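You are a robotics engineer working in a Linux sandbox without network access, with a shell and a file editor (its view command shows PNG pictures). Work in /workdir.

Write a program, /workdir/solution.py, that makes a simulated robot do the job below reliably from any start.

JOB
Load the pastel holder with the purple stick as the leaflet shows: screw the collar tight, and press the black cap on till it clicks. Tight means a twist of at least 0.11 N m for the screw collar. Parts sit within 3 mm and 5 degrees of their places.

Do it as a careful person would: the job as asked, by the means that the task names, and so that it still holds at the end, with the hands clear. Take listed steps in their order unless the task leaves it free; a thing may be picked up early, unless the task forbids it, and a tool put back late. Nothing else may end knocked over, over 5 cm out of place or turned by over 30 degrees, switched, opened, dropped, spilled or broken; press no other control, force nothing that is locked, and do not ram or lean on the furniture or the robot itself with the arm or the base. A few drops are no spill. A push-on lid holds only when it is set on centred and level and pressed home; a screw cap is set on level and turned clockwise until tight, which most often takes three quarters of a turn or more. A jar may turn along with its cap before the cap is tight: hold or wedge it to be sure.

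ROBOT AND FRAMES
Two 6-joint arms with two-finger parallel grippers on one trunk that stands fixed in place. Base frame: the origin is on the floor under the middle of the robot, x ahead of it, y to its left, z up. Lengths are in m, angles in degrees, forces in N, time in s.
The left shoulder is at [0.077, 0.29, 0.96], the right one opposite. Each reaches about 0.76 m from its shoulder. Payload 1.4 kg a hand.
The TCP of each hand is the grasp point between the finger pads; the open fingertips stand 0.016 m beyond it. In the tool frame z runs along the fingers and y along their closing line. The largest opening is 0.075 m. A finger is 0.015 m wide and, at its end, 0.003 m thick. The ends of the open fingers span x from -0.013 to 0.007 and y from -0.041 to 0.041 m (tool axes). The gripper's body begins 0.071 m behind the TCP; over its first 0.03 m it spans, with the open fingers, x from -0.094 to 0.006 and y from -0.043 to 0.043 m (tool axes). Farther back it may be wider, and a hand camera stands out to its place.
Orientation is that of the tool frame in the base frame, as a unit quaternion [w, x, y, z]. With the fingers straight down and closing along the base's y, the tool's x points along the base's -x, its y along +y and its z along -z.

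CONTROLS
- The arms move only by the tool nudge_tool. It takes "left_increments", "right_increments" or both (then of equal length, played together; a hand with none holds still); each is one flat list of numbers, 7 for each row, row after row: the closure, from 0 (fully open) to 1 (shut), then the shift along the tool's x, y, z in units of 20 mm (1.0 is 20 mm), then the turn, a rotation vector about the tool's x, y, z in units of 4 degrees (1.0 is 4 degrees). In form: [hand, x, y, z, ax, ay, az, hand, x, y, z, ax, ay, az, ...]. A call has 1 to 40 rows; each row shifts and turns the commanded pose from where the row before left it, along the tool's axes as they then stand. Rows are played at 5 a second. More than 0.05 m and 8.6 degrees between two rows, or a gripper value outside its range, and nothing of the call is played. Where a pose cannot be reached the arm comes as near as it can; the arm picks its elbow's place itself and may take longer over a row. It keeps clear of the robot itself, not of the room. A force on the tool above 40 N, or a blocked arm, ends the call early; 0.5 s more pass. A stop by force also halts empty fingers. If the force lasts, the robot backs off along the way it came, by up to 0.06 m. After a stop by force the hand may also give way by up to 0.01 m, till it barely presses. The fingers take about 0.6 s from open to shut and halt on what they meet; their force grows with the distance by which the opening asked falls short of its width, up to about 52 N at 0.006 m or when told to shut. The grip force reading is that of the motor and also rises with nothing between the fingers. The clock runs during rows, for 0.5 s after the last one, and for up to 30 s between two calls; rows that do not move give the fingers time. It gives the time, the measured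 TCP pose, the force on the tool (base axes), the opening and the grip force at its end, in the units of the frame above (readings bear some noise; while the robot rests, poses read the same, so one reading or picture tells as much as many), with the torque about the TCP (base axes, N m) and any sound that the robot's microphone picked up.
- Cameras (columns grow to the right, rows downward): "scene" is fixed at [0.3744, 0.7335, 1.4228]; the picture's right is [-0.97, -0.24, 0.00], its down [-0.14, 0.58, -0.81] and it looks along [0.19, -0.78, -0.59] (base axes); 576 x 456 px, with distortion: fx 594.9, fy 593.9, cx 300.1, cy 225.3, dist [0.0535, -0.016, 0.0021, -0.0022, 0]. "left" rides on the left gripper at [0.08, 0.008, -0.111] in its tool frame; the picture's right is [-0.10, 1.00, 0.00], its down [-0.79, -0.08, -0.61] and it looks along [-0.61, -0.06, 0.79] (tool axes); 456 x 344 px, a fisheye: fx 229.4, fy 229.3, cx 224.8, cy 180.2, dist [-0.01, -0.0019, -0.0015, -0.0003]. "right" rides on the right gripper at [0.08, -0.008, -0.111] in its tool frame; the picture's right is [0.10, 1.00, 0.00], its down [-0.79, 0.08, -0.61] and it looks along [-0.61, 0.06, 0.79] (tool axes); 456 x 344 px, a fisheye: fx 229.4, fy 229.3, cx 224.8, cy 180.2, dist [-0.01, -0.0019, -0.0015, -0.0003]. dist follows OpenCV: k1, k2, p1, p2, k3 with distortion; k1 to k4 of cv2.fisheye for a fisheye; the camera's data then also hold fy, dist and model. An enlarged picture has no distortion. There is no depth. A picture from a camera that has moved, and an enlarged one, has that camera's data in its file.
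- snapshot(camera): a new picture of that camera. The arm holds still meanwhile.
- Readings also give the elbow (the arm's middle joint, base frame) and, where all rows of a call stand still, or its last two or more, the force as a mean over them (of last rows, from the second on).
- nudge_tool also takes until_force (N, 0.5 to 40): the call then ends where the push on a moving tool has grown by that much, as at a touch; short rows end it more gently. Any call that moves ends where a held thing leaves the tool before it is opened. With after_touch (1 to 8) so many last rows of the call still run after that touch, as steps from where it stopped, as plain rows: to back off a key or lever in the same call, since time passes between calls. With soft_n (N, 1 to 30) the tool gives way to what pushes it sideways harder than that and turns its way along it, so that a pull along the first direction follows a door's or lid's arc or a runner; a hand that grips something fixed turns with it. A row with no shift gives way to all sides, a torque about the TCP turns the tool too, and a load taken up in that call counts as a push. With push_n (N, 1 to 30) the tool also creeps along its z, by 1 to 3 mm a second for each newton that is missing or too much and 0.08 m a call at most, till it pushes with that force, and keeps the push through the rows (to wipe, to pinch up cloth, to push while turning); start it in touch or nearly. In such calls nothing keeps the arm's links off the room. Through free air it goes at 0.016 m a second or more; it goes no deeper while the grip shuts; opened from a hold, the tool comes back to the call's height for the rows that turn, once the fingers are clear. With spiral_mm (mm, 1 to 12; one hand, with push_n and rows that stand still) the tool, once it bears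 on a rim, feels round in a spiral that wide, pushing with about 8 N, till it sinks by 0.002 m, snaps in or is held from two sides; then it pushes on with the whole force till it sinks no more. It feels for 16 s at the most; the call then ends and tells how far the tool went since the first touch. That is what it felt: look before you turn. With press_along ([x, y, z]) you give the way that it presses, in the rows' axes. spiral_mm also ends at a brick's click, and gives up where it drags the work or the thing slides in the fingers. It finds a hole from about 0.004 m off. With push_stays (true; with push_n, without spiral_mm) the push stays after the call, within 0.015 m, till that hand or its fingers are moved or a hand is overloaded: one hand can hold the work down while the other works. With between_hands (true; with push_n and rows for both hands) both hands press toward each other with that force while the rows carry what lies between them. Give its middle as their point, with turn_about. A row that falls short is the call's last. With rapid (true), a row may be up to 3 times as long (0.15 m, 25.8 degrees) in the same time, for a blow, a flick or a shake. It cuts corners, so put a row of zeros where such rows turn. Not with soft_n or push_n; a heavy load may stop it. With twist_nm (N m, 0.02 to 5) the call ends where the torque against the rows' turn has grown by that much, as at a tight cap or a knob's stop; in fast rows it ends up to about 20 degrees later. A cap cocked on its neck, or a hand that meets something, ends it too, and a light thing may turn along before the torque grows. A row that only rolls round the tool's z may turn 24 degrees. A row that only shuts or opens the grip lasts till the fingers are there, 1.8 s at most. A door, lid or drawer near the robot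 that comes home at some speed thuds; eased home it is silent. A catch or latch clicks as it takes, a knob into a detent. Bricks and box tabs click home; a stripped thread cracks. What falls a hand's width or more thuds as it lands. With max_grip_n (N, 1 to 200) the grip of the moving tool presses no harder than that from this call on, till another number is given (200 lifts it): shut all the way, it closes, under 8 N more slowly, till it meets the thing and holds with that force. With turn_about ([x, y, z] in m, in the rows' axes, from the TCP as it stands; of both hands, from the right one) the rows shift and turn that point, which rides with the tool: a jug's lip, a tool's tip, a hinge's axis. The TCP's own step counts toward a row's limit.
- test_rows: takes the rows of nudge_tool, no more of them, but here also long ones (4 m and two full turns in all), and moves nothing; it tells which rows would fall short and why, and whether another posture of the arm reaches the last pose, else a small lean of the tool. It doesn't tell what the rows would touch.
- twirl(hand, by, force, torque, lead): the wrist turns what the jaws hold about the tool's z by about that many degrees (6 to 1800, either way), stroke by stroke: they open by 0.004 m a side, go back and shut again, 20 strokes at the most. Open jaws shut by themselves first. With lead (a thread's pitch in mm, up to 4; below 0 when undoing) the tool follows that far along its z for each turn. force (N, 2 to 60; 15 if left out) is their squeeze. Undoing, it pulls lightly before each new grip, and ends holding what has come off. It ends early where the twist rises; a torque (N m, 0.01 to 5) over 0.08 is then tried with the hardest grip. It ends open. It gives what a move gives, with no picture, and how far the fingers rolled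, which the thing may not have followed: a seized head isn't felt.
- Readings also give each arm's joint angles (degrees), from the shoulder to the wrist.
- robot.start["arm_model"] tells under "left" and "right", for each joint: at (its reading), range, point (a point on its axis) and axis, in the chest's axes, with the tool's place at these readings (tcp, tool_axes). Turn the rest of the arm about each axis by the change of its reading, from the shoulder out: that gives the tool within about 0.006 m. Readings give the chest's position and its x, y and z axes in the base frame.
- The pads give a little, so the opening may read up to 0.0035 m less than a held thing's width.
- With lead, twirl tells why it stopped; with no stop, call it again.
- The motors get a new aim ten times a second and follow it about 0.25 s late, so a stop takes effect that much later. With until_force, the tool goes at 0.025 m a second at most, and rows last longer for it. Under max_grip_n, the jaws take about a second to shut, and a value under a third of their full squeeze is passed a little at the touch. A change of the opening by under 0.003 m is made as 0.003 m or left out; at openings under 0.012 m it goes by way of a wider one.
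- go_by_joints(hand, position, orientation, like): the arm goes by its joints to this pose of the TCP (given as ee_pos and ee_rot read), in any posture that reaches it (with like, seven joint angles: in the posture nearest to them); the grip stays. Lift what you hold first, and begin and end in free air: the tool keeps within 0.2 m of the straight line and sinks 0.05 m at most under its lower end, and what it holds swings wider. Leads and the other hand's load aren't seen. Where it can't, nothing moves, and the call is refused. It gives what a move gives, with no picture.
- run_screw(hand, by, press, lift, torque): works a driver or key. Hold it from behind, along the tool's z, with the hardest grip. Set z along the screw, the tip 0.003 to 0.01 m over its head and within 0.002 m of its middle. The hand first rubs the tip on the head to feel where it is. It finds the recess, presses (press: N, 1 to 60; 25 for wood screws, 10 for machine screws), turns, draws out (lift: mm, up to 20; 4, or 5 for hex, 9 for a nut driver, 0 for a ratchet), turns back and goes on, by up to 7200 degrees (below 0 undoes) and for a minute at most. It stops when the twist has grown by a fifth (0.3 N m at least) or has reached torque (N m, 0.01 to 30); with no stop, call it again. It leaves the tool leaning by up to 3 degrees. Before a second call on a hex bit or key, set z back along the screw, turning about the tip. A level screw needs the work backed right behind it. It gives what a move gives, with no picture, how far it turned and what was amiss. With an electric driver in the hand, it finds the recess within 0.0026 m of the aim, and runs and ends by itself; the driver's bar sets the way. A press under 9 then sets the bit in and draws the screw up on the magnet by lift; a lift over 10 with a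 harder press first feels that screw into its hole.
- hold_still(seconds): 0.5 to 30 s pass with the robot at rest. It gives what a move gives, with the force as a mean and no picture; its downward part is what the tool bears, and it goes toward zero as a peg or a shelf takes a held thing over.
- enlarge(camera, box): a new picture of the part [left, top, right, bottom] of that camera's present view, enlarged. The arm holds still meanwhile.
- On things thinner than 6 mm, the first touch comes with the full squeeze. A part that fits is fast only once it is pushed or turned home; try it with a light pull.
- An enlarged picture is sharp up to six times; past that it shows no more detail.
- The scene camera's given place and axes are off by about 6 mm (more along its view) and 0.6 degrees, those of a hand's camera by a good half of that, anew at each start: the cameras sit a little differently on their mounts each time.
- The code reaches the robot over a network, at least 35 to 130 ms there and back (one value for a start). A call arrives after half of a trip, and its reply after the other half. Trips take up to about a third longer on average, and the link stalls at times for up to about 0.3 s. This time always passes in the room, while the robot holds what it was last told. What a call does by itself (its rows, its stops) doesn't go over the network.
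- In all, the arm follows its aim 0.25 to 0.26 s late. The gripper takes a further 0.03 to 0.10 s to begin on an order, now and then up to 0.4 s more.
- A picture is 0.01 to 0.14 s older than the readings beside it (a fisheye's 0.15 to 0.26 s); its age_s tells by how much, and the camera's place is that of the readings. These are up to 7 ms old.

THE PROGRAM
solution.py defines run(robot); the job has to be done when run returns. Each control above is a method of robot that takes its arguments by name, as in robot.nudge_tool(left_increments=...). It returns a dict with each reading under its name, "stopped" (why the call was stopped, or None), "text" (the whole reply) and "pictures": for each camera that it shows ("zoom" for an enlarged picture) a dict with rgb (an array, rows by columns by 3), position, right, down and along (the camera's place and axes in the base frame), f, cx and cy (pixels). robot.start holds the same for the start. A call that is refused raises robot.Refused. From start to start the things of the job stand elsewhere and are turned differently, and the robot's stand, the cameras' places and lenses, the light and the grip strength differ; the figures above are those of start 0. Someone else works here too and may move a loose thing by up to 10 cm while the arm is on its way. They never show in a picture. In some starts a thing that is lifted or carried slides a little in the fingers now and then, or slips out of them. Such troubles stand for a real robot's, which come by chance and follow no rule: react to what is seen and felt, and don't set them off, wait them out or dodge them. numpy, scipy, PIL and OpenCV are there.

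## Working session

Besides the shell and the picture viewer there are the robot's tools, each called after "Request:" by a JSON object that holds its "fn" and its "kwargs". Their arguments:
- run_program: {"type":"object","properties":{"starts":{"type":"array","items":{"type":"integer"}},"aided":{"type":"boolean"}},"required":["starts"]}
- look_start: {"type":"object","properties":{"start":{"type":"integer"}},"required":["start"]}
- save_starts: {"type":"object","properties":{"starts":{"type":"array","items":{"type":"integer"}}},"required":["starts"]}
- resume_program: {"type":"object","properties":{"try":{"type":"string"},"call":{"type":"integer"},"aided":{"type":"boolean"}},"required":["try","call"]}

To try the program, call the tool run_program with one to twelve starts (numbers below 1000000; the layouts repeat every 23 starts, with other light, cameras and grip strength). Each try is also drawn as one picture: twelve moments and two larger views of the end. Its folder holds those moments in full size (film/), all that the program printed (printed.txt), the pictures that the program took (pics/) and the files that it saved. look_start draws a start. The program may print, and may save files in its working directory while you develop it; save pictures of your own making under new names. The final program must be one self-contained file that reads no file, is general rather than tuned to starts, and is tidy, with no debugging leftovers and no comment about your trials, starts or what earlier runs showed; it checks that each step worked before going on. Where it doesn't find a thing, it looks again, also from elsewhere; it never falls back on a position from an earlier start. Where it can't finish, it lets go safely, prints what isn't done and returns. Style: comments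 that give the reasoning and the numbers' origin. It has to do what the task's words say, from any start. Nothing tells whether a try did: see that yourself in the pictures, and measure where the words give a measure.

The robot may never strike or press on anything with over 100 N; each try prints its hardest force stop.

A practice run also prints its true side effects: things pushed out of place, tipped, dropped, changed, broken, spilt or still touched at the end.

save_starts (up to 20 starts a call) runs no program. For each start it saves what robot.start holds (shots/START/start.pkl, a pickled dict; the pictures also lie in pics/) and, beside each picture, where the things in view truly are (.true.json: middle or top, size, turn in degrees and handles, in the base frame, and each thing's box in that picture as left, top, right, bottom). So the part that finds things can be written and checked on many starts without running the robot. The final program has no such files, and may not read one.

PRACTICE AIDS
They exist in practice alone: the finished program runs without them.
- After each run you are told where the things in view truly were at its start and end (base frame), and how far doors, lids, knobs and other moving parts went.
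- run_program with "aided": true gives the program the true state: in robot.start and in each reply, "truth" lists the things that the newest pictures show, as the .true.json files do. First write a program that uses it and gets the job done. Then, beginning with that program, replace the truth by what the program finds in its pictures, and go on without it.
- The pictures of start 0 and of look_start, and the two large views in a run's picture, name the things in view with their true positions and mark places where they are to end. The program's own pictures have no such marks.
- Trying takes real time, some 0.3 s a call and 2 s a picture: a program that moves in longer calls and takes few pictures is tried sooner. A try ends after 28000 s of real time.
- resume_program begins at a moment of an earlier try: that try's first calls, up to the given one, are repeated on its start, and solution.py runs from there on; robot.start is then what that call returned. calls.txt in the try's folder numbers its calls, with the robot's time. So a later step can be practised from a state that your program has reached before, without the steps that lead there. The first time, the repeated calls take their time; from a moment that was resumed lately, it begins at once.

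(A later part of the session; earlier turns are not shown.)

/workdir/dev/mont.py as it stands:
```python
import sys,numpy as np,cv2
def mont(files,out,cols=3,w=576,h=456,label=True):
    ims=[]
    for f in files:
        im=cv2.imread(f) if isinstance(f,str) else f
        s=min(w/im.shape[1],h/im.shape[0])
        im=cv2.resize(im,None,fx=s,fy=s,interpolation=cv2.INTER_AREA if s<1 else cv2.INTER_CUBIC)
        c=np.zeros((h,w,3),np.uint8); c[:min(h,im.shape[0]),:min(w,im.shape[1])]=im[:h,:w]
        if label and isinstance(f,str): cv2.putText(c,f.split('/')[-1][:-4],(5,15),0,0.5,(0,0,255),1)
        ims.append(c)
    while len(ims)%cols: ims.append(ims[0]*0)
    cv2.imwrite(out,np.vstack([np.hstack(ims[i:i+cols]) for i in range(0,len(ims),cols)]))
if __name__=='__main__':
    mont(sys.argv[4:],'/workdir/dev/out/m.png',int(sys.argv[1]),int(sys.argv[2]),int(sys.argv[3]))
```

Request:
{"fn": "run_program", "kwargs": {"starts": [23,24,26,27,29,31,33,36,37,39,44,45], "aided": true}}

```text
start 23: the program ran to its end; ended at 1915 s after 1216 calls; force stops 0; side effects: none; picture: runs/033_start23/film.png
truly, at the start (base frame, m): collet middle [0.523, 0.067, 0.762], turned -34.0 degrees; purple pastel stick middle [0.651, 0.21, 0.775], turned -68.0 degrees; screw collar middle [0.517, -0.136, 0.76], turned -56.0 degrees; holder cap middle [0.482, -0.055, 0.762], turned -81.0 degrees; orange pastel stick middle [0.587, 0.175, 0.775], turned -90.0 degrees; holder barrel middle [0.617, 0.1, 0.8], turned -90.0 degrees; loading board middle [0.587, 0.1, 0.76], turned -90.0 degrees; teal pastel stick middle [0.587, 0.275, 0.775], turned -90.0 degrees; red duster middle [0.569, -0.603, 0.754], its own corners [[0.652, -0.542, 0.741], [0.648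, -0.656, 0.741], [0.578, -0.717, 0.741], [0.448, -0.573, 0.741]], 42% lying open
truly, at the end (base frame, m): collet middle [0.617, 0.1, 0.851], turned -35.0 degrees; purple pastel stick middle [0.651, 0.21, 0.775], turned -68.0 degrees; screw collar middle [0.517, -0.136, 0.76], turned -56.0 degrees; holder cap middle [0.485, -0.055, 0.762], turned -4.0 degrees
no hand can take the collet where it is
no hand can take the collet where it is
the collet is nowhere to be seen
the collet is nowhere to be seen
the collet is nowhere to be seen
no hand can take the collet where it is
Not done: putting the collet in, putting the purple stick in, setting the collar on, screwing the collar tight, setting

start 24: the program ran to its end; ended at 864 s after 555 calls; force stops 0; side effects: none; picture: runs/033_start24/film.png
truly, at the start (base frame, m): collet middle [0.39, -0.039, 0.762], turned 70.0 degrees; purple pastel stick middle [0.488, 0.288, 0.775], turned 94.0 degrees; screw collar middle [0.344, 0.058, 0.763], turned 62.0 degrees; holder cap middle [0.42, -0.149, 0.754], turned -132.0 degrees; orange pastel stick middle [0.437, 0.175, 0.775], turned -90.0 degrees; holder barrel middle [0.467, 0.1, 0.8], turned -90.0 degrees; teal pastel stick middle [0.437, 0.275, 0.775], turned -90.0 degrees; loading board middle [0.437, 0.1, 0.76], turned -90.0 degrees
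truly, at the end (base frame, m): collet middle [0.467, 0.101, 0.851], turned 96.0 degrees; purple pastel stick middle [0.488, 0.288, 0.775], turned 94.0 degrees; screw collar middle [0.344, 0.058, 0.763], turned 62.0 degrees; holder cap middle [0.42, -0.149, 0.754], turned -132.0 degrees; teal pastel stick middle [0.437, 0.275, 0.775], turned -90.0 degrees; orange pastel stick middle [0.437, 0.175, 0.775], turned -90.0 degrees; red duster middle [0.419, -0.603, 0.754], its own corners [[0.502, -0.542, 0.741], [0.498, -0.656, 0.741], [0.428, -0.717, 0.741], [0.298, -0.573, 0.741]], 42% lying open; holder barrel middle [0.467, 0.101, 0.8], turned -88.0 degrees
the collet is not seen as it should be in the fingers
the collet is not in the fingers
the right arm was stopped: row 5 (row 5: the arm would meet the robot's body; short by 0.004 m and 3.0 degrees
the right arm was stopped: row 6 (row 6: the arm would meet the robot's body; short by 0.005 m and 5.0 degrees
the left arm was stopped: row 4 (row 4: the arm would meet the robot's body; short by 0.003 m and 5.0 degrees)
a move was refused: it found no way there; nothing moved
a move was refused: it found no way there; nothing moved
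the left arm was stopped: row 4 (row 4: the arm would meet the robot's body; short by 0.003 m and 5.0 degrees)
a move was refused: it found no way there; nothing moved
Not done: putting the collet in, putting the purple stick in, setting the collar on, screwing the collar tight, setting

start 26: the program ran to its end; ended at 685 s after 390 calls; force stops 0; side effects: none; picture: runs/033_start26/film.png
truly, at the start (base frame, m): collet middle [0.475, -0.028, 0.762], turned -131.0 degrees; purple pastel stick middle [0.391, 0.175, 0.775], turned 81.0 degrees; screw collar middle [0.483, -0.09, 0.763], turned 124.0 degrees; holder cap middle [0.567, -0.114, 0.762], turned -97.0 degrees; orange pastel stick middle [0.487, 0.125, 0.775], turned -90.0 degrees; teal pastel stick middle [0.487, 0.225, 0.775], turned -90.0 degrees; holder barrel middle [0.517, 0.05, 0.8], turned -90.0 degrees; loading board middle [0.487, 0.05, 0.76], turned -90.0 degrees
truly, at the end (base frame, m): screw collar middle [0.517, 0.051, 0.861], turned -122.0 degrees; holder cap middle [0.517, 0.051, 0.887], turned -151.0 degrees; teal pastel stick middle [0.488, 0.225, 0.775], turned -90.0 degrees; orange pastel stick middle [0.488, 0.125, 0.775], turned -90.0 degrees

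start 27: the program ran to its end; ended at 1176 s after 672 calls; force stops 0; side effects: none; picture: runs/033_start27/film.png
truly, at the start (base frame, m): collet middle [0.467, 0.023, 0.762], turned 132.0 degrees; purple pastel stick middle [0.437, 0.2, 0.775], turned -143.0 degrees; screw collar middle [0.624, -0.03, 0.756], turned -91.0 degrees; holder cap middle [0.393, -0.01, 0.762], turned 42.0 degrees; orange pastel stick middle [0.487, 0.125, 0.775], turned -90.0 degrees; teal pastel stick middle [0.487, 0.225, 0.775], turned -90.0 degrees; holder barrel middle [0.517, 0.05, 0.8], turned -90.0 degrees; loading board middle [0.487, 0.05, 0.76], turned -90.0 degrees; red duster middle [0.469, -0.653, 0.754], its own corners [[0.552, -0.592, 0.741], [0.548, -0.706, 0.741], [0.478, -0.767, 0.741], [0.348, -0.623, 0.741]], 42% lying open
truly, at the end (base frame, m): screw collar middle [0.517, 0.05, 0.861], turned -97.0 degrees; holder cap middle [0.517, 0.05, 0.887], turned -111.0 degrees; teal pastel stick middle [0.488, 0.225, 0.775], turned -90.0 degrees; orange pastel stick middle [0.488, 0.125, 0.775], turned -90.0 degrees; red duster middle [0.469, -0.653, 0.754], its own corners [[0.552, -0.592, 0.741], [0.548, -0.706, 0.741], [0.478, -0.767, 0.741], [0.348, -0.623, 0.741]], 42% lying open
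the collet is no longer where it was
the right arm was stopped: stopped in row 6 (right hand): the held thing left the tool; the commanded pose is

start 29: the program ran to its end; ended at 712 s after 390 calls; force stops 0; side effects: none; picture: runs/033_start29/film.png
truly, at the start (base frame, m): collet middle [0.448, -0.153, 0.762], turned 146.0 degrees; purple pastel stick middle [0.5, 0.043, 0.775], turned -117.0 degrees; screw collar middle [0.525, -0.157, 0.763], turned -28.0 degrees; holder cap middle [0.495, -0.27, 0.762], turned -163.0 degrees; teal pastel stick middle [0.537, 0.075, 0.775], turned -90.0 degrees; orange pastel stick middle [0.537, -0.025, 0.775], turned -90.0 degrees; holder barrel middle [0.567, -0.1, 0.8], turned -90.0 degrees; loading board middle [0.537, -0.1, 0.76], turned -90.0 degrees
truly, at the end (base frame, m): purple pastel stick middle [0.567, -0.1, 0.867], turned -23.0 degrees; screw collar middle [0.567, -0.099, 0.861], turned 62.0 degrees; holder cap middle [0.567, -0.099, 0.887], turned -104.0 degrees; yellow painting shirt middle [0.522, 0.535, 0.764], its own corners (two of the hem, then the upper outer ends) [[0.497, 0.562, 0.741], [0.484, 0.514, 0.742], [0.546, 0.444, 0.741], [0.427, 0.613, 0.743]], the middle of its top edge [0.524, 0.576, 0.741], 25% lying open

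start 31: the program ran to its end; ended at 796 s after 472 calls; force stops 0; side effects: none; picture: runs/033_start31/film.png
truly, at the start (base frame, m): collet middle [0.399, -0.147, 0.75], turned 90.0 degrees; purple pastel stick middle [0.468, 0.147, 0.775], turned 60.0 degrees; screw collar middle [0.439, -0.037, 0.763], turned 8.0 degrees; holder cap middle [0.51, -0.123, 0.762], turned -27.0 degrees; orange pastel stick middle [0.537, 0.075, 0.775], turned -90.0 degrees; teal pastel stick middle [0.537, 0.175, 0.775], turned -90.0 degrees; holder barrel middle [0.567, 0.0, 0.8], turned -90.0 degrees; loading board middle [0.537, 0.0, 0.76], turned -90.0 degrees
truly, at the end (base frame, m): screw collar middle [0.567, 0.0, 0.861], turned -153.0 degrees; holder cap middle [0.567, 0.0, 0.887], turned -139.0 degrees; teal pastel stick middle [0.538, 0.175, 0.775], turned -90.0 degrees
the left arm was stopped: stopped in row 5 (left hand): the arm was blocked (hand on something outside); the c

start 33: the program ran to its end; ended at 710 s after 392 calls; force stops 0; side effects: none; picture: runs/033_start33/film.png
truly, at the start (base frame, m): collet middle [0.46, -0.165, 0.762], turned -171.0 degrees; purple pastel stick middle [0.413, 0.162, 0.775], turned -116.0 degrees; screw collar middle [0.441, 0.011, 0.763], turned -137.0 degrees; holder cap middle [0.585, -0.097, 0.762], turned 167.0 degrees; orange pastel stick middle [0.487, 0.125, 0.775], turned -90.0 degrees; holder barrel middle [0.517, 0.05, 0.8], turned -90.0 degrees; loading board middle [0.487, 0.05, 0.76], turned -90.0 degrees; teal pastel stick middle [0.487, 0.225, 0.775], turned -90.0 degrees
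truly, at the end (base frame, m): screw collar middle [0.517, 0.05, 0.861], turned -37.0 degrees; holder cap middle [0.517, 0.05, 0.887], turned -65.0 degrees; teal pastel stick middle [0.487, 0.225, 0.775], turned -90.0 degrees

start 36: the program ran to its end; ended at 789 s after 434 calls; force stops 0; side effects: none; picture: runs/033_start36/film.png
truly, at the start (base frame, m): collet middle [0.455, -0.039, 0.762], turned -80.0 degrees; purple pastel stick middle [0.564, 0.183, 0.775], turned 89.0 degrees; screw collar middle [0.572, -0.063, 0.763], turned 164.0 degrees; holder cap middle [0.46, -0.175, 0.754], turned 62.0 degrees; orange pastel stick middle [0.487, 0.175, 0.775], turned -90.0 degrees; holder barrel middle [0.517, 0.1, 0.8], turned -90.0 degrees; loading board middle [0.487, 0.1, 0.76], turned -90.0 degrees; teal pastel stick middle [0.487, 0.275, 0.775], turned -90.0 degrees
truly, at the end (base frame, m): screw collar middle [0.517, 0.1, 0.861], turned -70.0 degrees; holder cap middle [0.517, 0.1, 0.887], turned -132.0 degrees; teal pastel stick middle [0.487, 0.275, 0.775], turned -90.0 degrees; orange pastel stick middle [0.487, 0.175, 0.775], turned -90.0 degrees; red duster middle [0.469, -0.603, 0.754], its own corners [[0.552, -0.542, 0.741], [0.548, -0.656, 0.741], [0.478, -0.717, 0.741], [0.348, -0.573, 0.741]], 42% lying open

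start 37: the program ran to its end; ended at 874 s after 486 calls; force stops 0; side effects: none; picture: runs/033_start37/film.png
truly, at the start (base frame, m): collet middle [0.43, -0.055, 0.762], turned -12.0 degrees; purple pastel stick middle [0.396, 0.158, 0.775], turned 178.0 degrees; screw collar middle [0.332, -0.131, 0.763], turned 66.0 degrees; holder cap middle [0.546, 0.026, 0.762], turned 149.0 degrees; orange pastel stick middle [0.437, 0.125, 0.775], turned -90.0 degrees; teal pastel stick middle [0.437, 0.225, 0.775], turned -90.0 degrees; holder barrel middle [0.467, 0.05, 0.8], turned -90.0 degrees; loading board middle [0.437, 0.05, 0.76], turned -90.0 degrees; holder leaflet middle [0.689, 0.06, 0.873], turned -87.0 degrees
truly, at the end (base frame, m): screw collar middle [0.468, 0.05, 0.861], turned -162.0 degrees; holder cap middle [0.468, 0.05, 0.887], turned -178.0 degrees; teal pastel stick middle [0.438, 0.225, 0.775], turned -90.0 degrees; orange pastel stick middle [0.438, 0.125, 0.775], turned -90.0 degrees; red duster middle [0.419, -0.653, 0.754], its own corners [[0.502, -0.592, 0.741], [0.499, -0.706, 0.741], [0.428, -0.767, 0.741], [0.298, -0.623, 0.741]], 42% lying open

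start 39: the program ran to its end; ended at 1147 s after 629 calls; force stops 0; side effects: none; picture: runs/033_start39/film.png
truly, at the start (base frame, m): collet middle [0.512, -0.093, 0.762], turned -23.0 degrees; purple pastel stick middle [0.467, 0.202, 0.775], turned -96.0 degrees; screw collar middle [0.369, -0.134, 0.76], turned -141.0 degrees; holder cap middle [0.522, 0.099, 0.762], turned 100.0 degrees; red duster middle [0.419, -0.603, 0.754], its own corners [[0.502, -0.542, 0.741], [0.498, -0.656, 0.741], [0.428, -0.717, 0.741], [0.298, -0.573, 0.741]], 42% lying open; teal pastel stick middle [0.437, 0.275, 0.775], turned -90.0 degrees; yellow painting shirt middle [0.422, 0.735, 0.764], its own corners (two of the hem, then the upper outer ends) [[0.397, 0.762, 0.741], [0.384, 0.714, 0.742], [0.446, 0.644, 0.741], [0.327, 0.813, 0.743]], the middle of its top edge [0.424, 0.776, 0.741], 25% lying open; orange duster middle [0.599, -0.439, 0.755], its own corners [[0.618, -0.413, 0.741], [0.629, -0.497, 0.741], [0.558, -0.391, 0.741], [0.543, -0.328, 0.741]], 35% lying open; orange pastel stick middle [0.437, 0.175, 0.775], turned -90.0 degrees
truly, at the end (base frame, m): screw collar middle [0.467, 0.1, 0.861], turned 20.0 degrees; holder cap middle [0.467, 0.1, 0.887], turned -115.0 degrees; teal pastel stick middle [0.438, 0.275, 0.775], turned -90.0 degrees; orange pastel stick middle [0.438, 0.175, 0.775], turned -90.0 degrees; red duster middle [0.419, -0.603, 0.754], its own corners [[0.502, -0.542, 0.741], [0.498, -0.656, 0.741], [0.428, -0.717, 0.741], [0.298, -0.573, 0.741]], 42% lying open; holder barrel middle [0.467, 0.1, 0.8], turned 19.0 degrees
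the left arm was stopped: stopped in row 6 (left hand): the held thing left the tool; the commanded pose is no
the left arm was stopped: stopped in row 6 (left hand): the held thing left the tool; the commanded pose is no

start 44: the program ran to its end; ended at 2410 s after 1579 calls; force stops 0; side effects: none; picture: runs/033_start44/film.png
truly, at the start (base frame, m): collet middle [0.553, -0.121, 0.762], turned -45.0 degrees; purple pastel stick middle [0.508, 0.164, 0.775], turned 144.0 degrees; screw collar middle [0.522, -0.21, 0.763], turned 84.0 degrees; holder cap middle [0.407, -0.103, 0.754], turned 143.0 degrees; orange pastel stick middle [0.537, 0.075, 0.775], turned -90.0 degrees; teal pastel stick middle [0.537, 0.175, 0.775], turned -90.0 degrees; holder barrel middle [0.567, 0.0, 0.8], turned -90.0 degrees; loading board middle [0.537, 0.0, 0.76], turned -90.0 degrees
truly, at the end (base frame, m): collet middle [0.567, 0.0, 0.851], turned -45.0 degrees; purple pastel stick middle [0.508, 0.164, 0.775], turned 144.0 degrees; screw collar middle [0.522, -0.21, 0.763], turned 84.0 degrees; holder cap middle [0.407, -0.103, 0.754], turned 143.0 degrees
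the collet is nowhere to be seen
the collet is nowhere to be seen
the collet is nowhere to be seen
the collet is nowhere to be seen
the collet is nowhere to be seen
the collet is nowhere to be seen
Not done: putting the collet in, putting the purple stick in, setting the collar on, screwing the collar tight, setting

start 45: the program ran to its end; ended at 2836 s after 1737 calls; force stops 0; side effects: ph cap on the floor; picture: runs/033_start45/film.png
truly, at the start (base frame, m): collet middle [0.469, 0.0, 0.762], turned -80.0 degrees; purple pastel stick middle [0.516, 0.191, 0.775], turned -108.0 degrees; screw collar middle [0.423, 0.03, 0.763], turned 70.0 degrees; holder cap middle [0.585, -0.072, 0.762], turned 150.0 degrees; orange pastel stick middle [0.487, 0.125, 0.775], turned -90.0 degrees; teal pastel stick middle [0.487, 0.225, 0.775], turned -90.0 degrees; holder barrel middle [0.517, 0.05, 0.8], turned -90.0 degrees; loading board middle [0.487, 0.05, 0.76], turned -90.0 degrees
truly, at the end (base frame, m): purple pastel stick middle [0.516, 0.05, 0.867], turned -13.0 degrees; screw collar middle [0.516, 0.05, 0.861], turned 179.0 degrees; teal pastel stick middle [0.487, 0.224, 0.775], turned -90.0 degrees; orange pastel stick middle [0.486, 0.124, 0.775], turned -90.0 degrees
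the right arm cannot reach [ 0.6 -0.1  0.8]
the right arm cannot reach [ 0.6 -0.1  0.8]
the right arm was stopped: row 25 (row 25: the arm can't take that pose from this posture; short by 0.003 m an
the right arm cannot reach [0.5 0.  0.9]
the cap is nowhere to be seen
the right arm cannot reach [ 0.2 -0.4  1.1]
the cap is nowhere to be seen
the cap is nowhere to be seen
the cap is nowhere to be seen
Not done: setting the cap on, pressing the cap home
```

```bash
cd /workdir; for s in 23 44 24; do echo "== $s"; n=$(grep -n "^> sits" runs/033_start$s/log.txt | head -1 | cut -d: -f1); m=$(grep -n "^> insert" runs/033_start$s/log.txt | head -1 | cut -d: -f1); sed -n "$m,$((n+22))p" runs/033_start$s/log.txt | grep -E "FIT|  collet|vote|PRINT|seat_of|sits|CAL|insert" | cut -c1-170 | awk '/FIT/{printf "%s",$0;next}1' | tail -22; done
```

```text
== 23
> insert left T[-4.9  2.8 13.7] z[ 61.2 -35.4 -70.7] x[-61.2  35.4 -70.7] #86
  CAL left wood_step 68 81 chi 9.2 [-1.5  0.6 -1.2] [ 0.1  0.3 -0.2]
  CAL right wood_step 100 101 chi 4.2 [ 0.3  0.4 -0.7] [0.2 0.1 0.1]
  FIT 7 [63.4 68.4]        collet[616.  110.  888.1][  2.1   0.1 100. ] true [611.  99. 887.] 1
  vote 2.2
  FIT 8 [66.6 67.2]        collet[618.3 111.4 878.6][  1.5  -0.6 100. ] true [614. 100. 878.] 1
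  vote 2.4
  FIT 9 [61.6 67.2]        collet[623.5 110.2 881.8][ -0.9  -1.  100. ] true [619. 101. 881.] 1
  vote 2.2
  FIT 10 [61.6 65.7]        collet[622.8 108.6 882.1][ -0.9  -0.4 100. ] true [619.  99. 882.] 1
  vote 2.1
< insert None cpu 1.2
> sits collet #114
> seat_of collet #114
  CAL right wood_step 96 99 chi 8.5 [-0.5 -1.  -0. ] [-0.2  0.3 -0.2]
  FIT 11 [25.2 55.3]        collet[625.7 108.7 848.5][ 6.8 -2.5 99.7] true [617. 100. 851.] 0
  FIT 12 [29.6 57.1]        collet[622.3 111.3 850.9][ 23.7 -13.3  96.2] true [617. 100. 851.] 0
  FIT 13 [18.6 71.8]        collet[622.  111.7 863.9][-5.3  3.1 99.8] true [617. 100. 851.] 0
< seat_of (None, None) cpu 0.6
< sits False cpu 0.6
  CAL scene wood_step 86 88 chi 0.0 [-0.1 -0.1  0. ] [-0. -0.  0.]
== 44
  CAL right wood_step 40 78 chi 0.7 [ 0.4  4.4 -0.8] [ 0.1 -0.3  0.4]
  CAL left wood_step 43 109 chi 1.3 [-0.2 -0.1 -0.2] [-0.1  0.2 -0.2]
  CAL scene wood_step 109 116 chi 0.0 [-0.2 -0.1  0. ] [-0. -0.  0.]
  CAL left wood_step 74 109 chi 3.4 [ 0.3 -0.3 -0.5] [-0.1  0.4 -0.3]
  FIT 7 [70.5 82.6]        collet[580.1  14.9 891.4][  1.6   2.1 100. ] true [564.   3. 892.] 1
  vote 2.2
  FIT 8 [70.4 79.1]        collet[578.5  11.7 873.6][  1.5   0.8 100. ] true [563.  -1. 873.] 1
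  vote 2.6
  FIT 9 [74.1 78.9]        collet[582.9  14.2 877.3][ -0.7   0.1 100. ] true [569.   0. 877.] 1
  vote 2.5
  FIT 10 [69.6 78.9]        collet[581.7  15.8 877. ][ -0.5  -0.3 100. ] true [568.   1. 877.] 1
  vote 2.5
< insert None cpu 1.3
> sits collet #120
> seat_of collet #120
  CAL left wood_step 72 102 chi 6.8 [-1.4  0.4 -3.3] [ 0.6  0.7 -0.1]
  FIT 11 [41.3 68.4]        collet[581.1  15.8 850.7][-4.2  6.3 99.7] true [567.   0. 851.] 0
  FIT 12 [40.2 72.5]        collet[580.5  15.6 851.8][-7.4  2.1 99.7] true [567.   0. 851.] 0
  FIT 13 [19.  72.9]        collet[580.1  15.  864.9][  1.  -2. 100.] true [567.   0. 851.] 0
< seat_of (None, None) cpu 0.6
< sits False cpu 0.6
  CAL scene wood_step 108 110 chi 0.0 [0.9 0.3 0. ] [-0.  -0.  -0.1]
== 24
  REFIT 23 collet[366.6 -98.5 760.6][  0.   0. 100.] (46.8440, 0.6776)  REFIT 24 collet[366.7 -98.9 760.7][  0.   0. 100.] (61.1583, 0.7837)> insert left T[-4.2  2.4 14.3] z[ 52.7 -30.4 -79.3] x[-68.7  39.7 -60.9] #143
  CAL left wood_step 88 93 chi 5.6 [1.  0.2 0.1] [ 0.  -0.2  0.2]
  CAL right wood_step 78 80 chi 2.7 [-0.3  0.  -0.3] [0.1 0.1 0.1]
  FIT 25 [62.9 75.7]        collet[485.1  89.2 891. ][  1.7  -0.7 100. ] true [469. 104. 891.] 0
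  vote 0.4
  FIT 26 [55.1 74.6]        collet[481.   88.  875.6][  1.4  -0.6 100. ] true [464. 103. 875.] 0
  vote 0.9
  FIT 27 [61.1 76.1]        collet[486.5  84.4 878.8][ -0.8   1.3 100. ] true [469.  98. 879.] 1
  vote 0.7
  FIT 28 [59.3 76.7]        collet[485.3  85.7 878. ][ -0.6   0.5 100. ] true [468. 100. 878.] 1
  vote 0.4
< insert None cpu 1.2
> sits collet #174
> seat_of collet #174
  CAL right wood_step 98 100 chi 10.4 [ 0.7  0.4 -0.2] [ 0.3 -0.1 -0.1]
  FIT 29 [42.8 61.1]        collet[482.6  87.6 850.6][ 3.4 -2.  99.9] true [467. 101. 851.] 0
  FIT 30 [47.1 64.3]        collet[480.7  88.7 852.6][  0.8   0.7 100. ] true [467. 101. 851.] 0
  FIT 31 [26.3 72.4]        collet[482.4  87.6 865. ][  0.6  -1.3 100. ] true [467. 101. 851.] 0
  vote 0.0
< seat_of (collet[480.7  88.7 852.6][  0.8   0.7 100. ], 0.0541) cpu 0.7
< sits False cpu 0.7
  CAL scene wood_step 146 149 chi 0.0 [-0.3 -0.4 -0. ] [0. 0. 0.]
```

```bash
cd /workdir; python dev/mont.py 1 1120 560 runs/033_start23/fit011.jpg runs/033_start44/fit011.jpg runs/033_start24/fit029.jpg
```

```text
(no output)
```

View /workdir/dev/out/m.png

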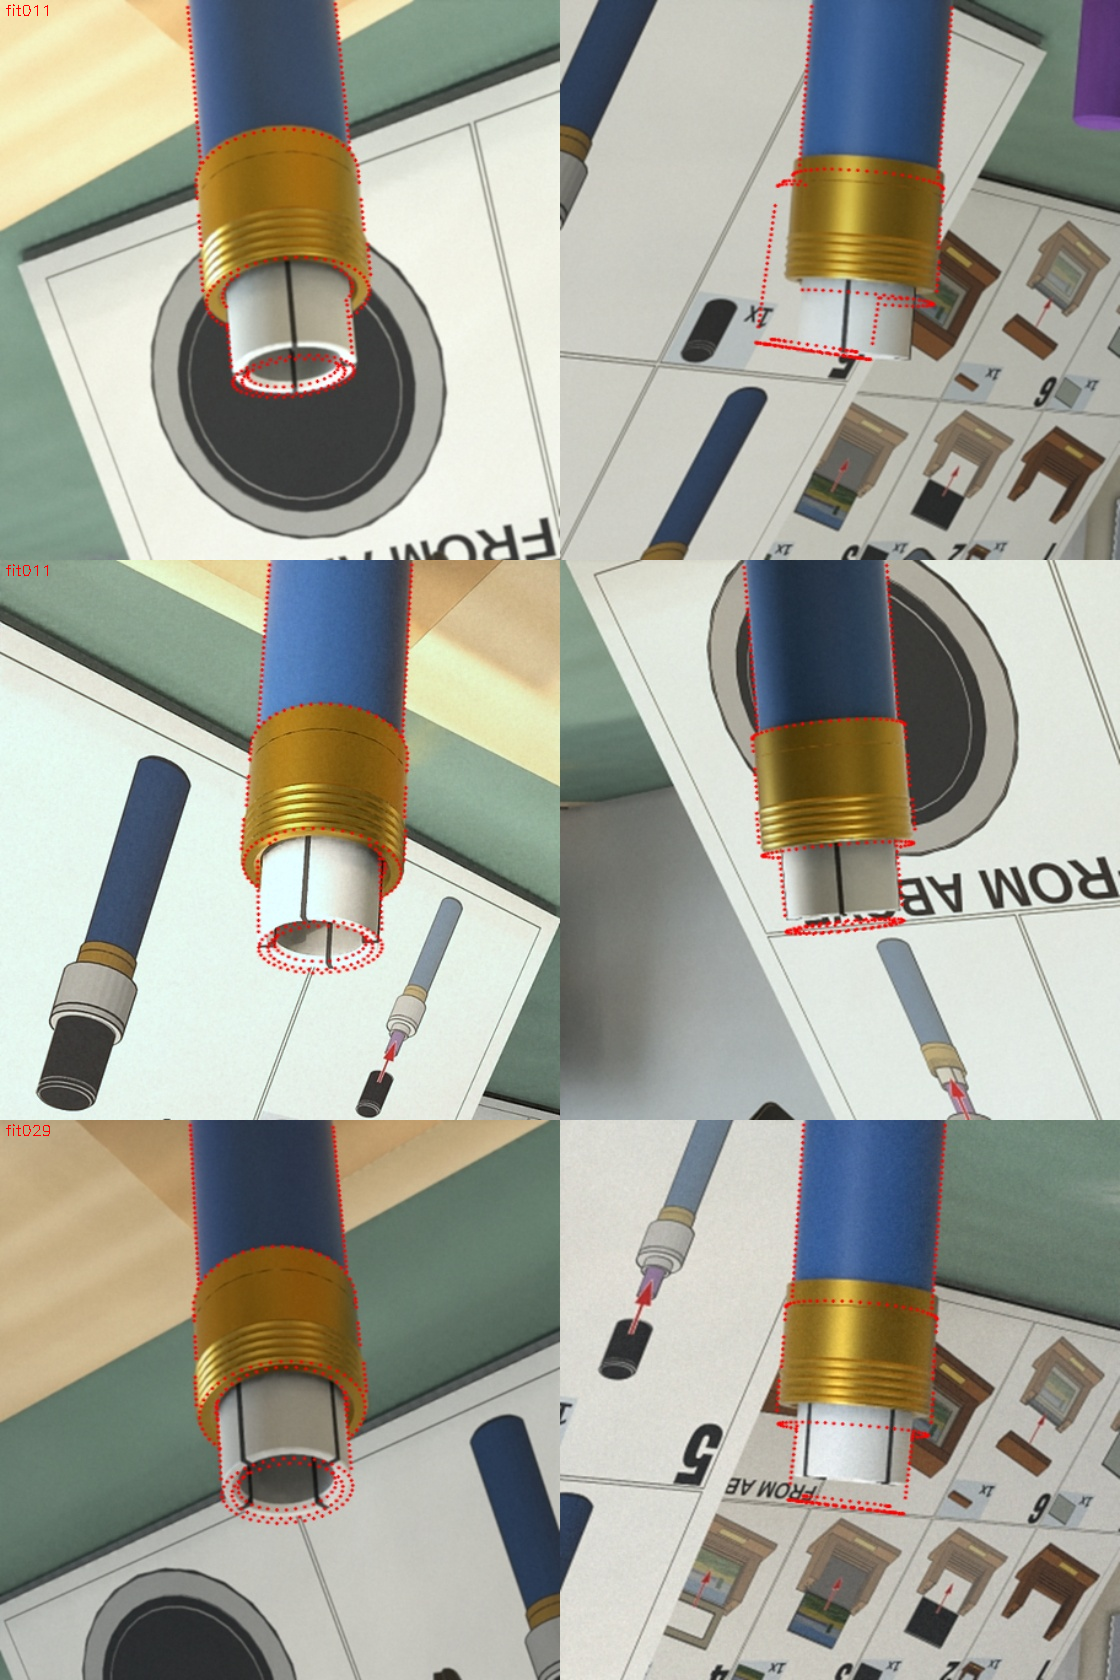

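```bash
cd /workdir; n=$(grep -n "robot's body" runs/033_start24/log.txt | head -1 | cut -d: -f1); sed -n "$((n-14)),$((n+30))p" runs/033_start24/log.txt | cut -c1-200 | grep -v CAL; echo ======; grep -n -E "^> (take|lay|insert|inspect|fit|recover)|^< plan|PRINT|REC|TRUE" runs/033_start45/log.txt | sed -n '/fit cap/,$p' | cut -c1-260 | head -50
```

```text
   #288 t467 r [ 196.4 -361.7 1004.9] F [ 0.1  0.8 -0.2] M [-0.04, 0.04, -0.01] op 74/0  
   #289 t467 r go_by_joints [ 196.5 -361.6 1004.9] F [ 0.2  0.5 -0.2] M [0.0, 0.02, 0.0] op 74/0  
> inspect (collet) [ 309. -329.  760.] #290
   #291 t475 r [ 284.5 -304.1  848.8] F [ 1.7  0.6 -0.3] M [0.03, 0.03, 0.07] op 74/0  
   #292 t475 r go_by_joints [ 284.6 -304.   848.9] F [ 0.6 -0.6 -0.9] M [0.01, 0.04, 0.03] op 74/0  
   #295 t479 r [ 279.9 -313.2  853.4] F [-1.5  0.6  0.2] M [-0.02, 0.02, -0.02] op 74/0  
   #296 t480 r go_by_joints [ 279.8 -313.1  853.2] F [-0.8  1.4  0.8] M [-0.04, 0.02, -0.01] op 74/0  
  REC 39 (-75.4106, 0.0622, collet[ 264.1 -326.4  757.9][97.1 23.5  4. ])
< inspect None cpu 1.2
   LOOSE (stick[504.4 276.7 775.5][ -0.1  -0.1 100. ], cap[ 436.  -160.7  753.3][-97.1  24.   -0. ], collar[359.   45.5 763.5][ -0.2  -0.  100. ]) (164.7518, 137.9241, 182.9690, 75.0996)
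> inspect (collet) [ 279. -269.  760.] #298
   #299 t483 r [ 263.4 -287.8  852.1] F [ 2.7 -0.8  0. ] M [0.01, -0.02, 0.03] op 74/0  {'right hand out of reach, approached as far as the arm can': "row 5 (row 5: the arm would meet the robot's body
   #300 t484 r go_by_joints [ 262.9 -287.9  852.1] F [0.4 0.3 1. ] M [0.01, -0.04, -0.06] op 74/0  
PRINT the right arm was stopped: row 5 (row 5: the arm would meet the robot's body; short by 0.004 m and 3.0 degrees)
> recover #300
   #301 t485 l [ 199.4  397.4 1008.5] F [ 0.1 -0.4  0. ] M [0.0, -0.02, -0.01] op 75/0  
   #302 t486 r [ 262.9 -288.   852.1] F [0.2 0.1 0.2] M [-0.01, 0.04, -0.05] op 74/0  
   #303 t489 r [ 257.2 -289.9  903.1] F [-0.5  0.5  0. ] M [0.0, 0.0, 0.01] op 74/0  
   #304 t492 r [ 198.3 -362.1 1002.9] F [0.8 0.7 0. ] M [0.03, -0.04, -0.01] op 74/0  
   #305 t493 r go_by_joints [ 198.3 -362.1 1002.9] F [ 1.8 -0.4  0.2] M [-0.01, 0.01, 0.0] op 74/0  
< recover None cpu 0.1
> fit collet #305
> track_board #305
  < board_shift T[ 0.1 -0.1  0. ] z[  0.   0. 100.] x[100.   0.   0.] cpu 0.0
< track_board None cpu 0.0
> search 0.3600 #306
   #307 t497 l [335.7 209.2 900.3] F [-0.3  1.2  0. ] M [-0.04, -0.02, -0.02] op 75/0  
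   #308 t498 l go_by_joints [335.8 209.2 900.4] F [-1.3  0.3 -1.6] M [-0.03, 0.01, -0.03] op 75/0  
   #310 t501 l [380.5 187.9 879.7] F [ 0.  -0.1 -0.9] M [0.01, 0.0, 0.03] op 75/0  
   #311 t502 l go_by_joints [380.5 187.9 879.7] F [-0.6 -0.5 -0.5] M [0.03, 0.01, 0.04] op 75/0  
   #313 t504 l [411.8 211.4 853.3] F [ 0.5  0.2 -0.1] M [0.0, 0.01, -0.04] op 75/0  
   #314 t505 l go_by_joints [411.8 211.4 853.3] F [-0.3 -0.1 -0.3] M [-0.01, -0.01, -0.02] op 75/0  
   #316 t510 l [ 199.7  397.2 1008.5] F [ 0.  -0.9  0.1] M [0.01, 0.0, 0.02] op 75/0  
   #317 t510 l go_by_joints [ 199.7  397.2 1008.5] F [ 0.  -0.9  0.2] M [-0.01, 0.01, 0.02] op 75/0  
   #318 t515 r [367.5 -19.7 924. ] F [-0.5  1.3 -0.8] M [0.0, 0.04, -0.02] op 74/0  
   #319 t516 r go_by_joints [367.5 -19.7 924. ] F [ 0.8  0.8 -0.5] M [-0.02, 0.03, 0.0] op 74/0  
   #321 t519 r [387.4   1.3 874.7] F [-1.1 -0.3 -1.2] M [-0.05, 0.03, 0.01] op 74/0  
======
594:> fit cap #356
600:< plan (2.0221, right, T[ 9.6 -5.5  6.6] z[-80.   46.2 -38.3] x[-33.1  19.1  92.4], T[  1.9 -10.9   6.6] z[-16.   91.  -38.3] x[-6.6 37.7 92.4], None) cpu 9.7
601:> take right cap[588.3 -83.3 761.7][-90.5  42.6   0.1] T[ 9.6 -5.5  6.6] z[-80.   46.2 -38.3] x[-33.1  19.1  92.4] #357
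617:PRINT the right arm cannot reach [ 0.6 -0.1  0.8]
618:> recover #367
621:PRINT the right arm cannot reach [ 0.6 -0.1  0.8]
625:> fit cap #371
631:< plan (1.9907, right, T[ 8.5 -7.1  6.6] z[-70.8  59.4 -38.3] x[-29.3  24.6  92.4], T[  1.9 -10.9   6.6] z[-16.   91.  -38.3] x[-6.6 37.7 92.4], None) cpu 9.6
632:> take right cap[588.9 -79.7 762.6][-91.1  41.3   0. ] T[ 8.5 -7.1  6.6] z[-70.8  59.4 -38.3] x[-29.3  24.6  92.4] #372
658:> insert right T[  1.9 -10.9   6.6] z[-16.   91.  -38.3] x[-6.6 37.7 92.4] #389
946:PRINT the right arm was stopped: row 25 (row 25: the arm can't take that pose from this posture; short by 0.003 m and 0.0 degrees)
947:> recover #516
952:PRINT the right arm cannot reach [0.5 0.  0.9]
956:> fit cap #522
984:   TRUE collet [516.  50. 851.] y13 t1 | stick [516.  50. 867.] y-13 t0 | collar [516.  50. 861.] y179 t0 | cap [ -43. -268.   14.] y83 t90 | barrel [516.  50. 800.] y11 t0 | board [485.  49. 760.] y-90 t0 |
986:   TRUE collet [516.  50. 851.] y13 t1 | stick [516.  50. 867.] y-13 t0 | collar [516.  50. 861.] y179 t0 | cap [ -43. -268.   14.] y83 t90 | barrel [516.  50. 800.] y11 t0 | board [485.  49. 760.] y-90 t0 |
1019:> inspect (cap) [ 318. -233.  760.] #558
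1026:  REC 50 (-75.4707, 0.1524, cap[ 308.5 -237.9  745. ][ 2.8 99.9 -2.4])
1029:> inspect (cap) [327. 367. 760.] #566
1038:  REC 51 (-73.3401, 0.1544, cap[318.7 365.9 745.4][  -1.3 -100.    -1. ])
1041:> inspect (cap) [501. 373. 760.] #576
1048:  REC 52 (-121.5525, 0.0250, cap[503.1 373.1 771.5][  2.3 -99.9  -4.6])
1051:> inspect (cap) [ 498. -293.  760.] #584
1062:  REC 53 (-112.8047, 0.0133, cap[ 529.9 -289.2  752.3][-55.   83.5  -0.3])
1065:> inspect (cap) [ 525. -296.  760.] #596
1072:  REC 54 (-114.5693, 0.0110, cap[ 546.2 -285.4  744.5][-45.3  89.1   3.7])
1075:> inspect (cap) [498.  82. 760.] #604
1084:  REC 55 (-10.3058, 0.3133, cap[493.7  91.1 785.8][-38.3  91.8  10.5])
1087:> inspect (cap) [372. 106. 760.] #614
1094:  REC 56 (-80.7087, 0.1336, cap[385.8 115.  763.3][-17.9 -96.5  19.1])
1097:> inspect (cap) [369. -47. 760.] #622
1106:  REC 57 (-84.2192, 0.1045, cap[367.1 -53.2 774.2][-2.6 99.8  5.8])
1110:   TRUE collet [516.  50. 851.] y13 t1 | stick [516.  50. 867.] y-13 t0 | collar [516.  50. 861.] y179 t0 | cap [ -43. -268.   14.] y83 t90 | barrel [516.  50. 800.] y11 t0 | board [485.  49. 760.] y-90 t0 |
1139:> inspect (cap) [ 315. -365.  760.] #659
1146:  REC 58 (-78.8338, 0.1133, cap[ 280.6 -366.4  761.7][-86.8 -48.9  -8.4])
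1149:> inspect (cap) [ 315. -236.  760.] #667
1157:  REC 59 (-73.0075, 0.1543, cap[ 308.9 -232.1  743.8][ -3.4 -99.9   4.1])
1160:> inspect (cap) [498.  82. 760.] #676
1169:  REC 60 (-25.1274, 0.2586, cap[493.7  91.  785.6][-30.5  95.2   4.3])
1172:> inspect (cap) [372. 103. 760.] #686
1179:  REC 61 (-80.7261, 0.1336, cap[385.6 108.6 763.1][-21.9 -94.9  22.6])
1182:> inspect (cap) [327. 373. 760.] #694
1190:  REC 62 (-62.9159, 0.1818, cap[306.  377.7 765.6][ -3.1 -99.9   2.3])
1193:> inspect (cap) [549. 391. 760.] #703
1200:  REC 63 (-116.5794, 0.0383, cap[531.4 389.3 748.7][ 1.9 99.8  6.7])
1203:> inspect (cap) [483. 262. 760.] #711
1210:  REC 64 (1.2079, 0.3546, cap[502.7 245.7 743.7][100.   -3.    0.2])
1213:> inspect (cap) [366. -59. 760.] #719
1222:  REC 65 (-43.6699, 0.2339, cap[357.6 -56.3 751. ][96.3 -2.4 26.9])
1226:   TRUE collet [516.  50. 851.] y13 t1 | stick [516.  50. 867.] y-13 t0 | collar [516.  50. 861.] y179 t0 | cap [ -43. -268.   14.] y83 t90 | barrel [516.  50. 800.] y11 t0 | board [485.  49. 760.] y-90 t0 |
```

```bash
cd /workdir; ls; wc -l src/*; ls runs | tail -20; cat dev/sol_full.py; cat dev/full.py
```

```text
dev
pics
runs
shots
solution.py
src
start0
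   105 src/a_geom.py
   175 src/b_shapes.py
   312 src/c_vision.py
   198 src/c_vision2.py
   457 src/d_arm.py
   146 src/e_plan.py
   305 src/f_room.py
   414 src/g_job.py
  2112 total
030_start3
030_start4
030_start5
030_start6
030_start8
030_start9
031_start0
032_start0
033_start23
033_start24
033_start26
033_start27
033_start29
033_start31
033_start33
033_start36
033_start37
033_start39
033_start44
033_start45
import sys; sys.path.insert(0,'/workdir/dev')
from full import *
def run(robot): go(robot)
from dbg import *
def instrument(spy):
    S.print=lambda *a: (spy.p('PRINT',*a),print(*[str(x)[:110] for x in a]))
    def shown(s): spy.show('collet','purple','collar','cap','barrel','board')
    def loose(s): spy.p('   LOOSE',fmt(s.loose),fmt(s.strength))
    trace(spy,S.Job,['fit','plan','take','lay','insert','screw','tighten','sweep','press_cap','fasten','sits','seat_of','inspect','search','confirm','recover','gauge','lay_aside','make_room','track_board'],
          {**{k:shown for k in('sits','seat_of','search','press_cap')},'inspect':loose})
    trace(spy,S.Arm,['sink','miss']); trace(spy,S.Rig,['board_shift'])
    lc=S.locate_camera
    def locate(view,edges,step,*a,**k):
        T0,C=view.T.copy(),view.cov; r=lc(view,edges,step,*a,**k); f=twist_between(T0,view.T)
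        spy.p('  CAL',view.camera,step.__name__,r[1],r[2],'chi %.1f'%(f@np.linalg.solve(C,f)),f[:3]*1e3,f[3:]/DEG); return r
    S.locate_camera=locate
    pass; hook_fits(spy)
    rec=S.recognise
    def recognise(views,shapes,point,reach,floors,others):
        spy.k+=1; dump(([slim(v) for v in views],shapes,point,reach,floors,others,dict(spy.truth)),'rec%03d.pkl'%spy.k)
        r=rec(views,shapes,point,reach,floors,others); spy.p('  REC',spy.k,fmt(r))
        cv2.imwrite('rec%03d.jpg'%spy.k,np.hstack([cv2.resize(draw(v,[r[2]]),(560,560)) for v in views])); return r
    S.recognise=recognise
    uv=S.upright_vote
    def vote(views,part):
        r=uv(views,part); spy.p('  vote %.1f'%r); return r
    S.upright_vote=vote
    rf=S.Room.refit
    def refit(view,part):
        spy.k+=1; dump((slim(view),part,dict(spy.truth)),'ref%03d.pkl'%spy.k); r=rf(view,part); cv2.imwrite('ref%03d.jpg'%spy.k,draw(view,[r])); spy.p('  REFIT',spy.k,fmt(r),fmt(evidence([view],r,()))); return r
    S.Room.refit=staticmethod(refit)
    per=S.Job.persist
    def persist(self,step,*a):
        ck(self,step.__name__+''.join('_'+x.name.split()[-1] for x in a)); return per(self,step,*a)
    S.Job.persist=persist
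def go(robot):
    spy=Spy(robot); instrument(spy)
    try: S.run(spy)
    except Exception: spy.p(traceback.format_exc()); print(traceback.format_exc()[-300:])
    spy.p('END')
def resume(robot,fn,steps):
    spy,j=unck(robot,fn); instrument(spy); j.rig.reply=robot.start
    try:
        for n,*a in steps: j.persist(getattr(j,n),*a)
        j.recover()
    except Exception: spy.p(traceback.format_exc()); print(traceback.format_exc()[-300:])
    spy.p('END')
```

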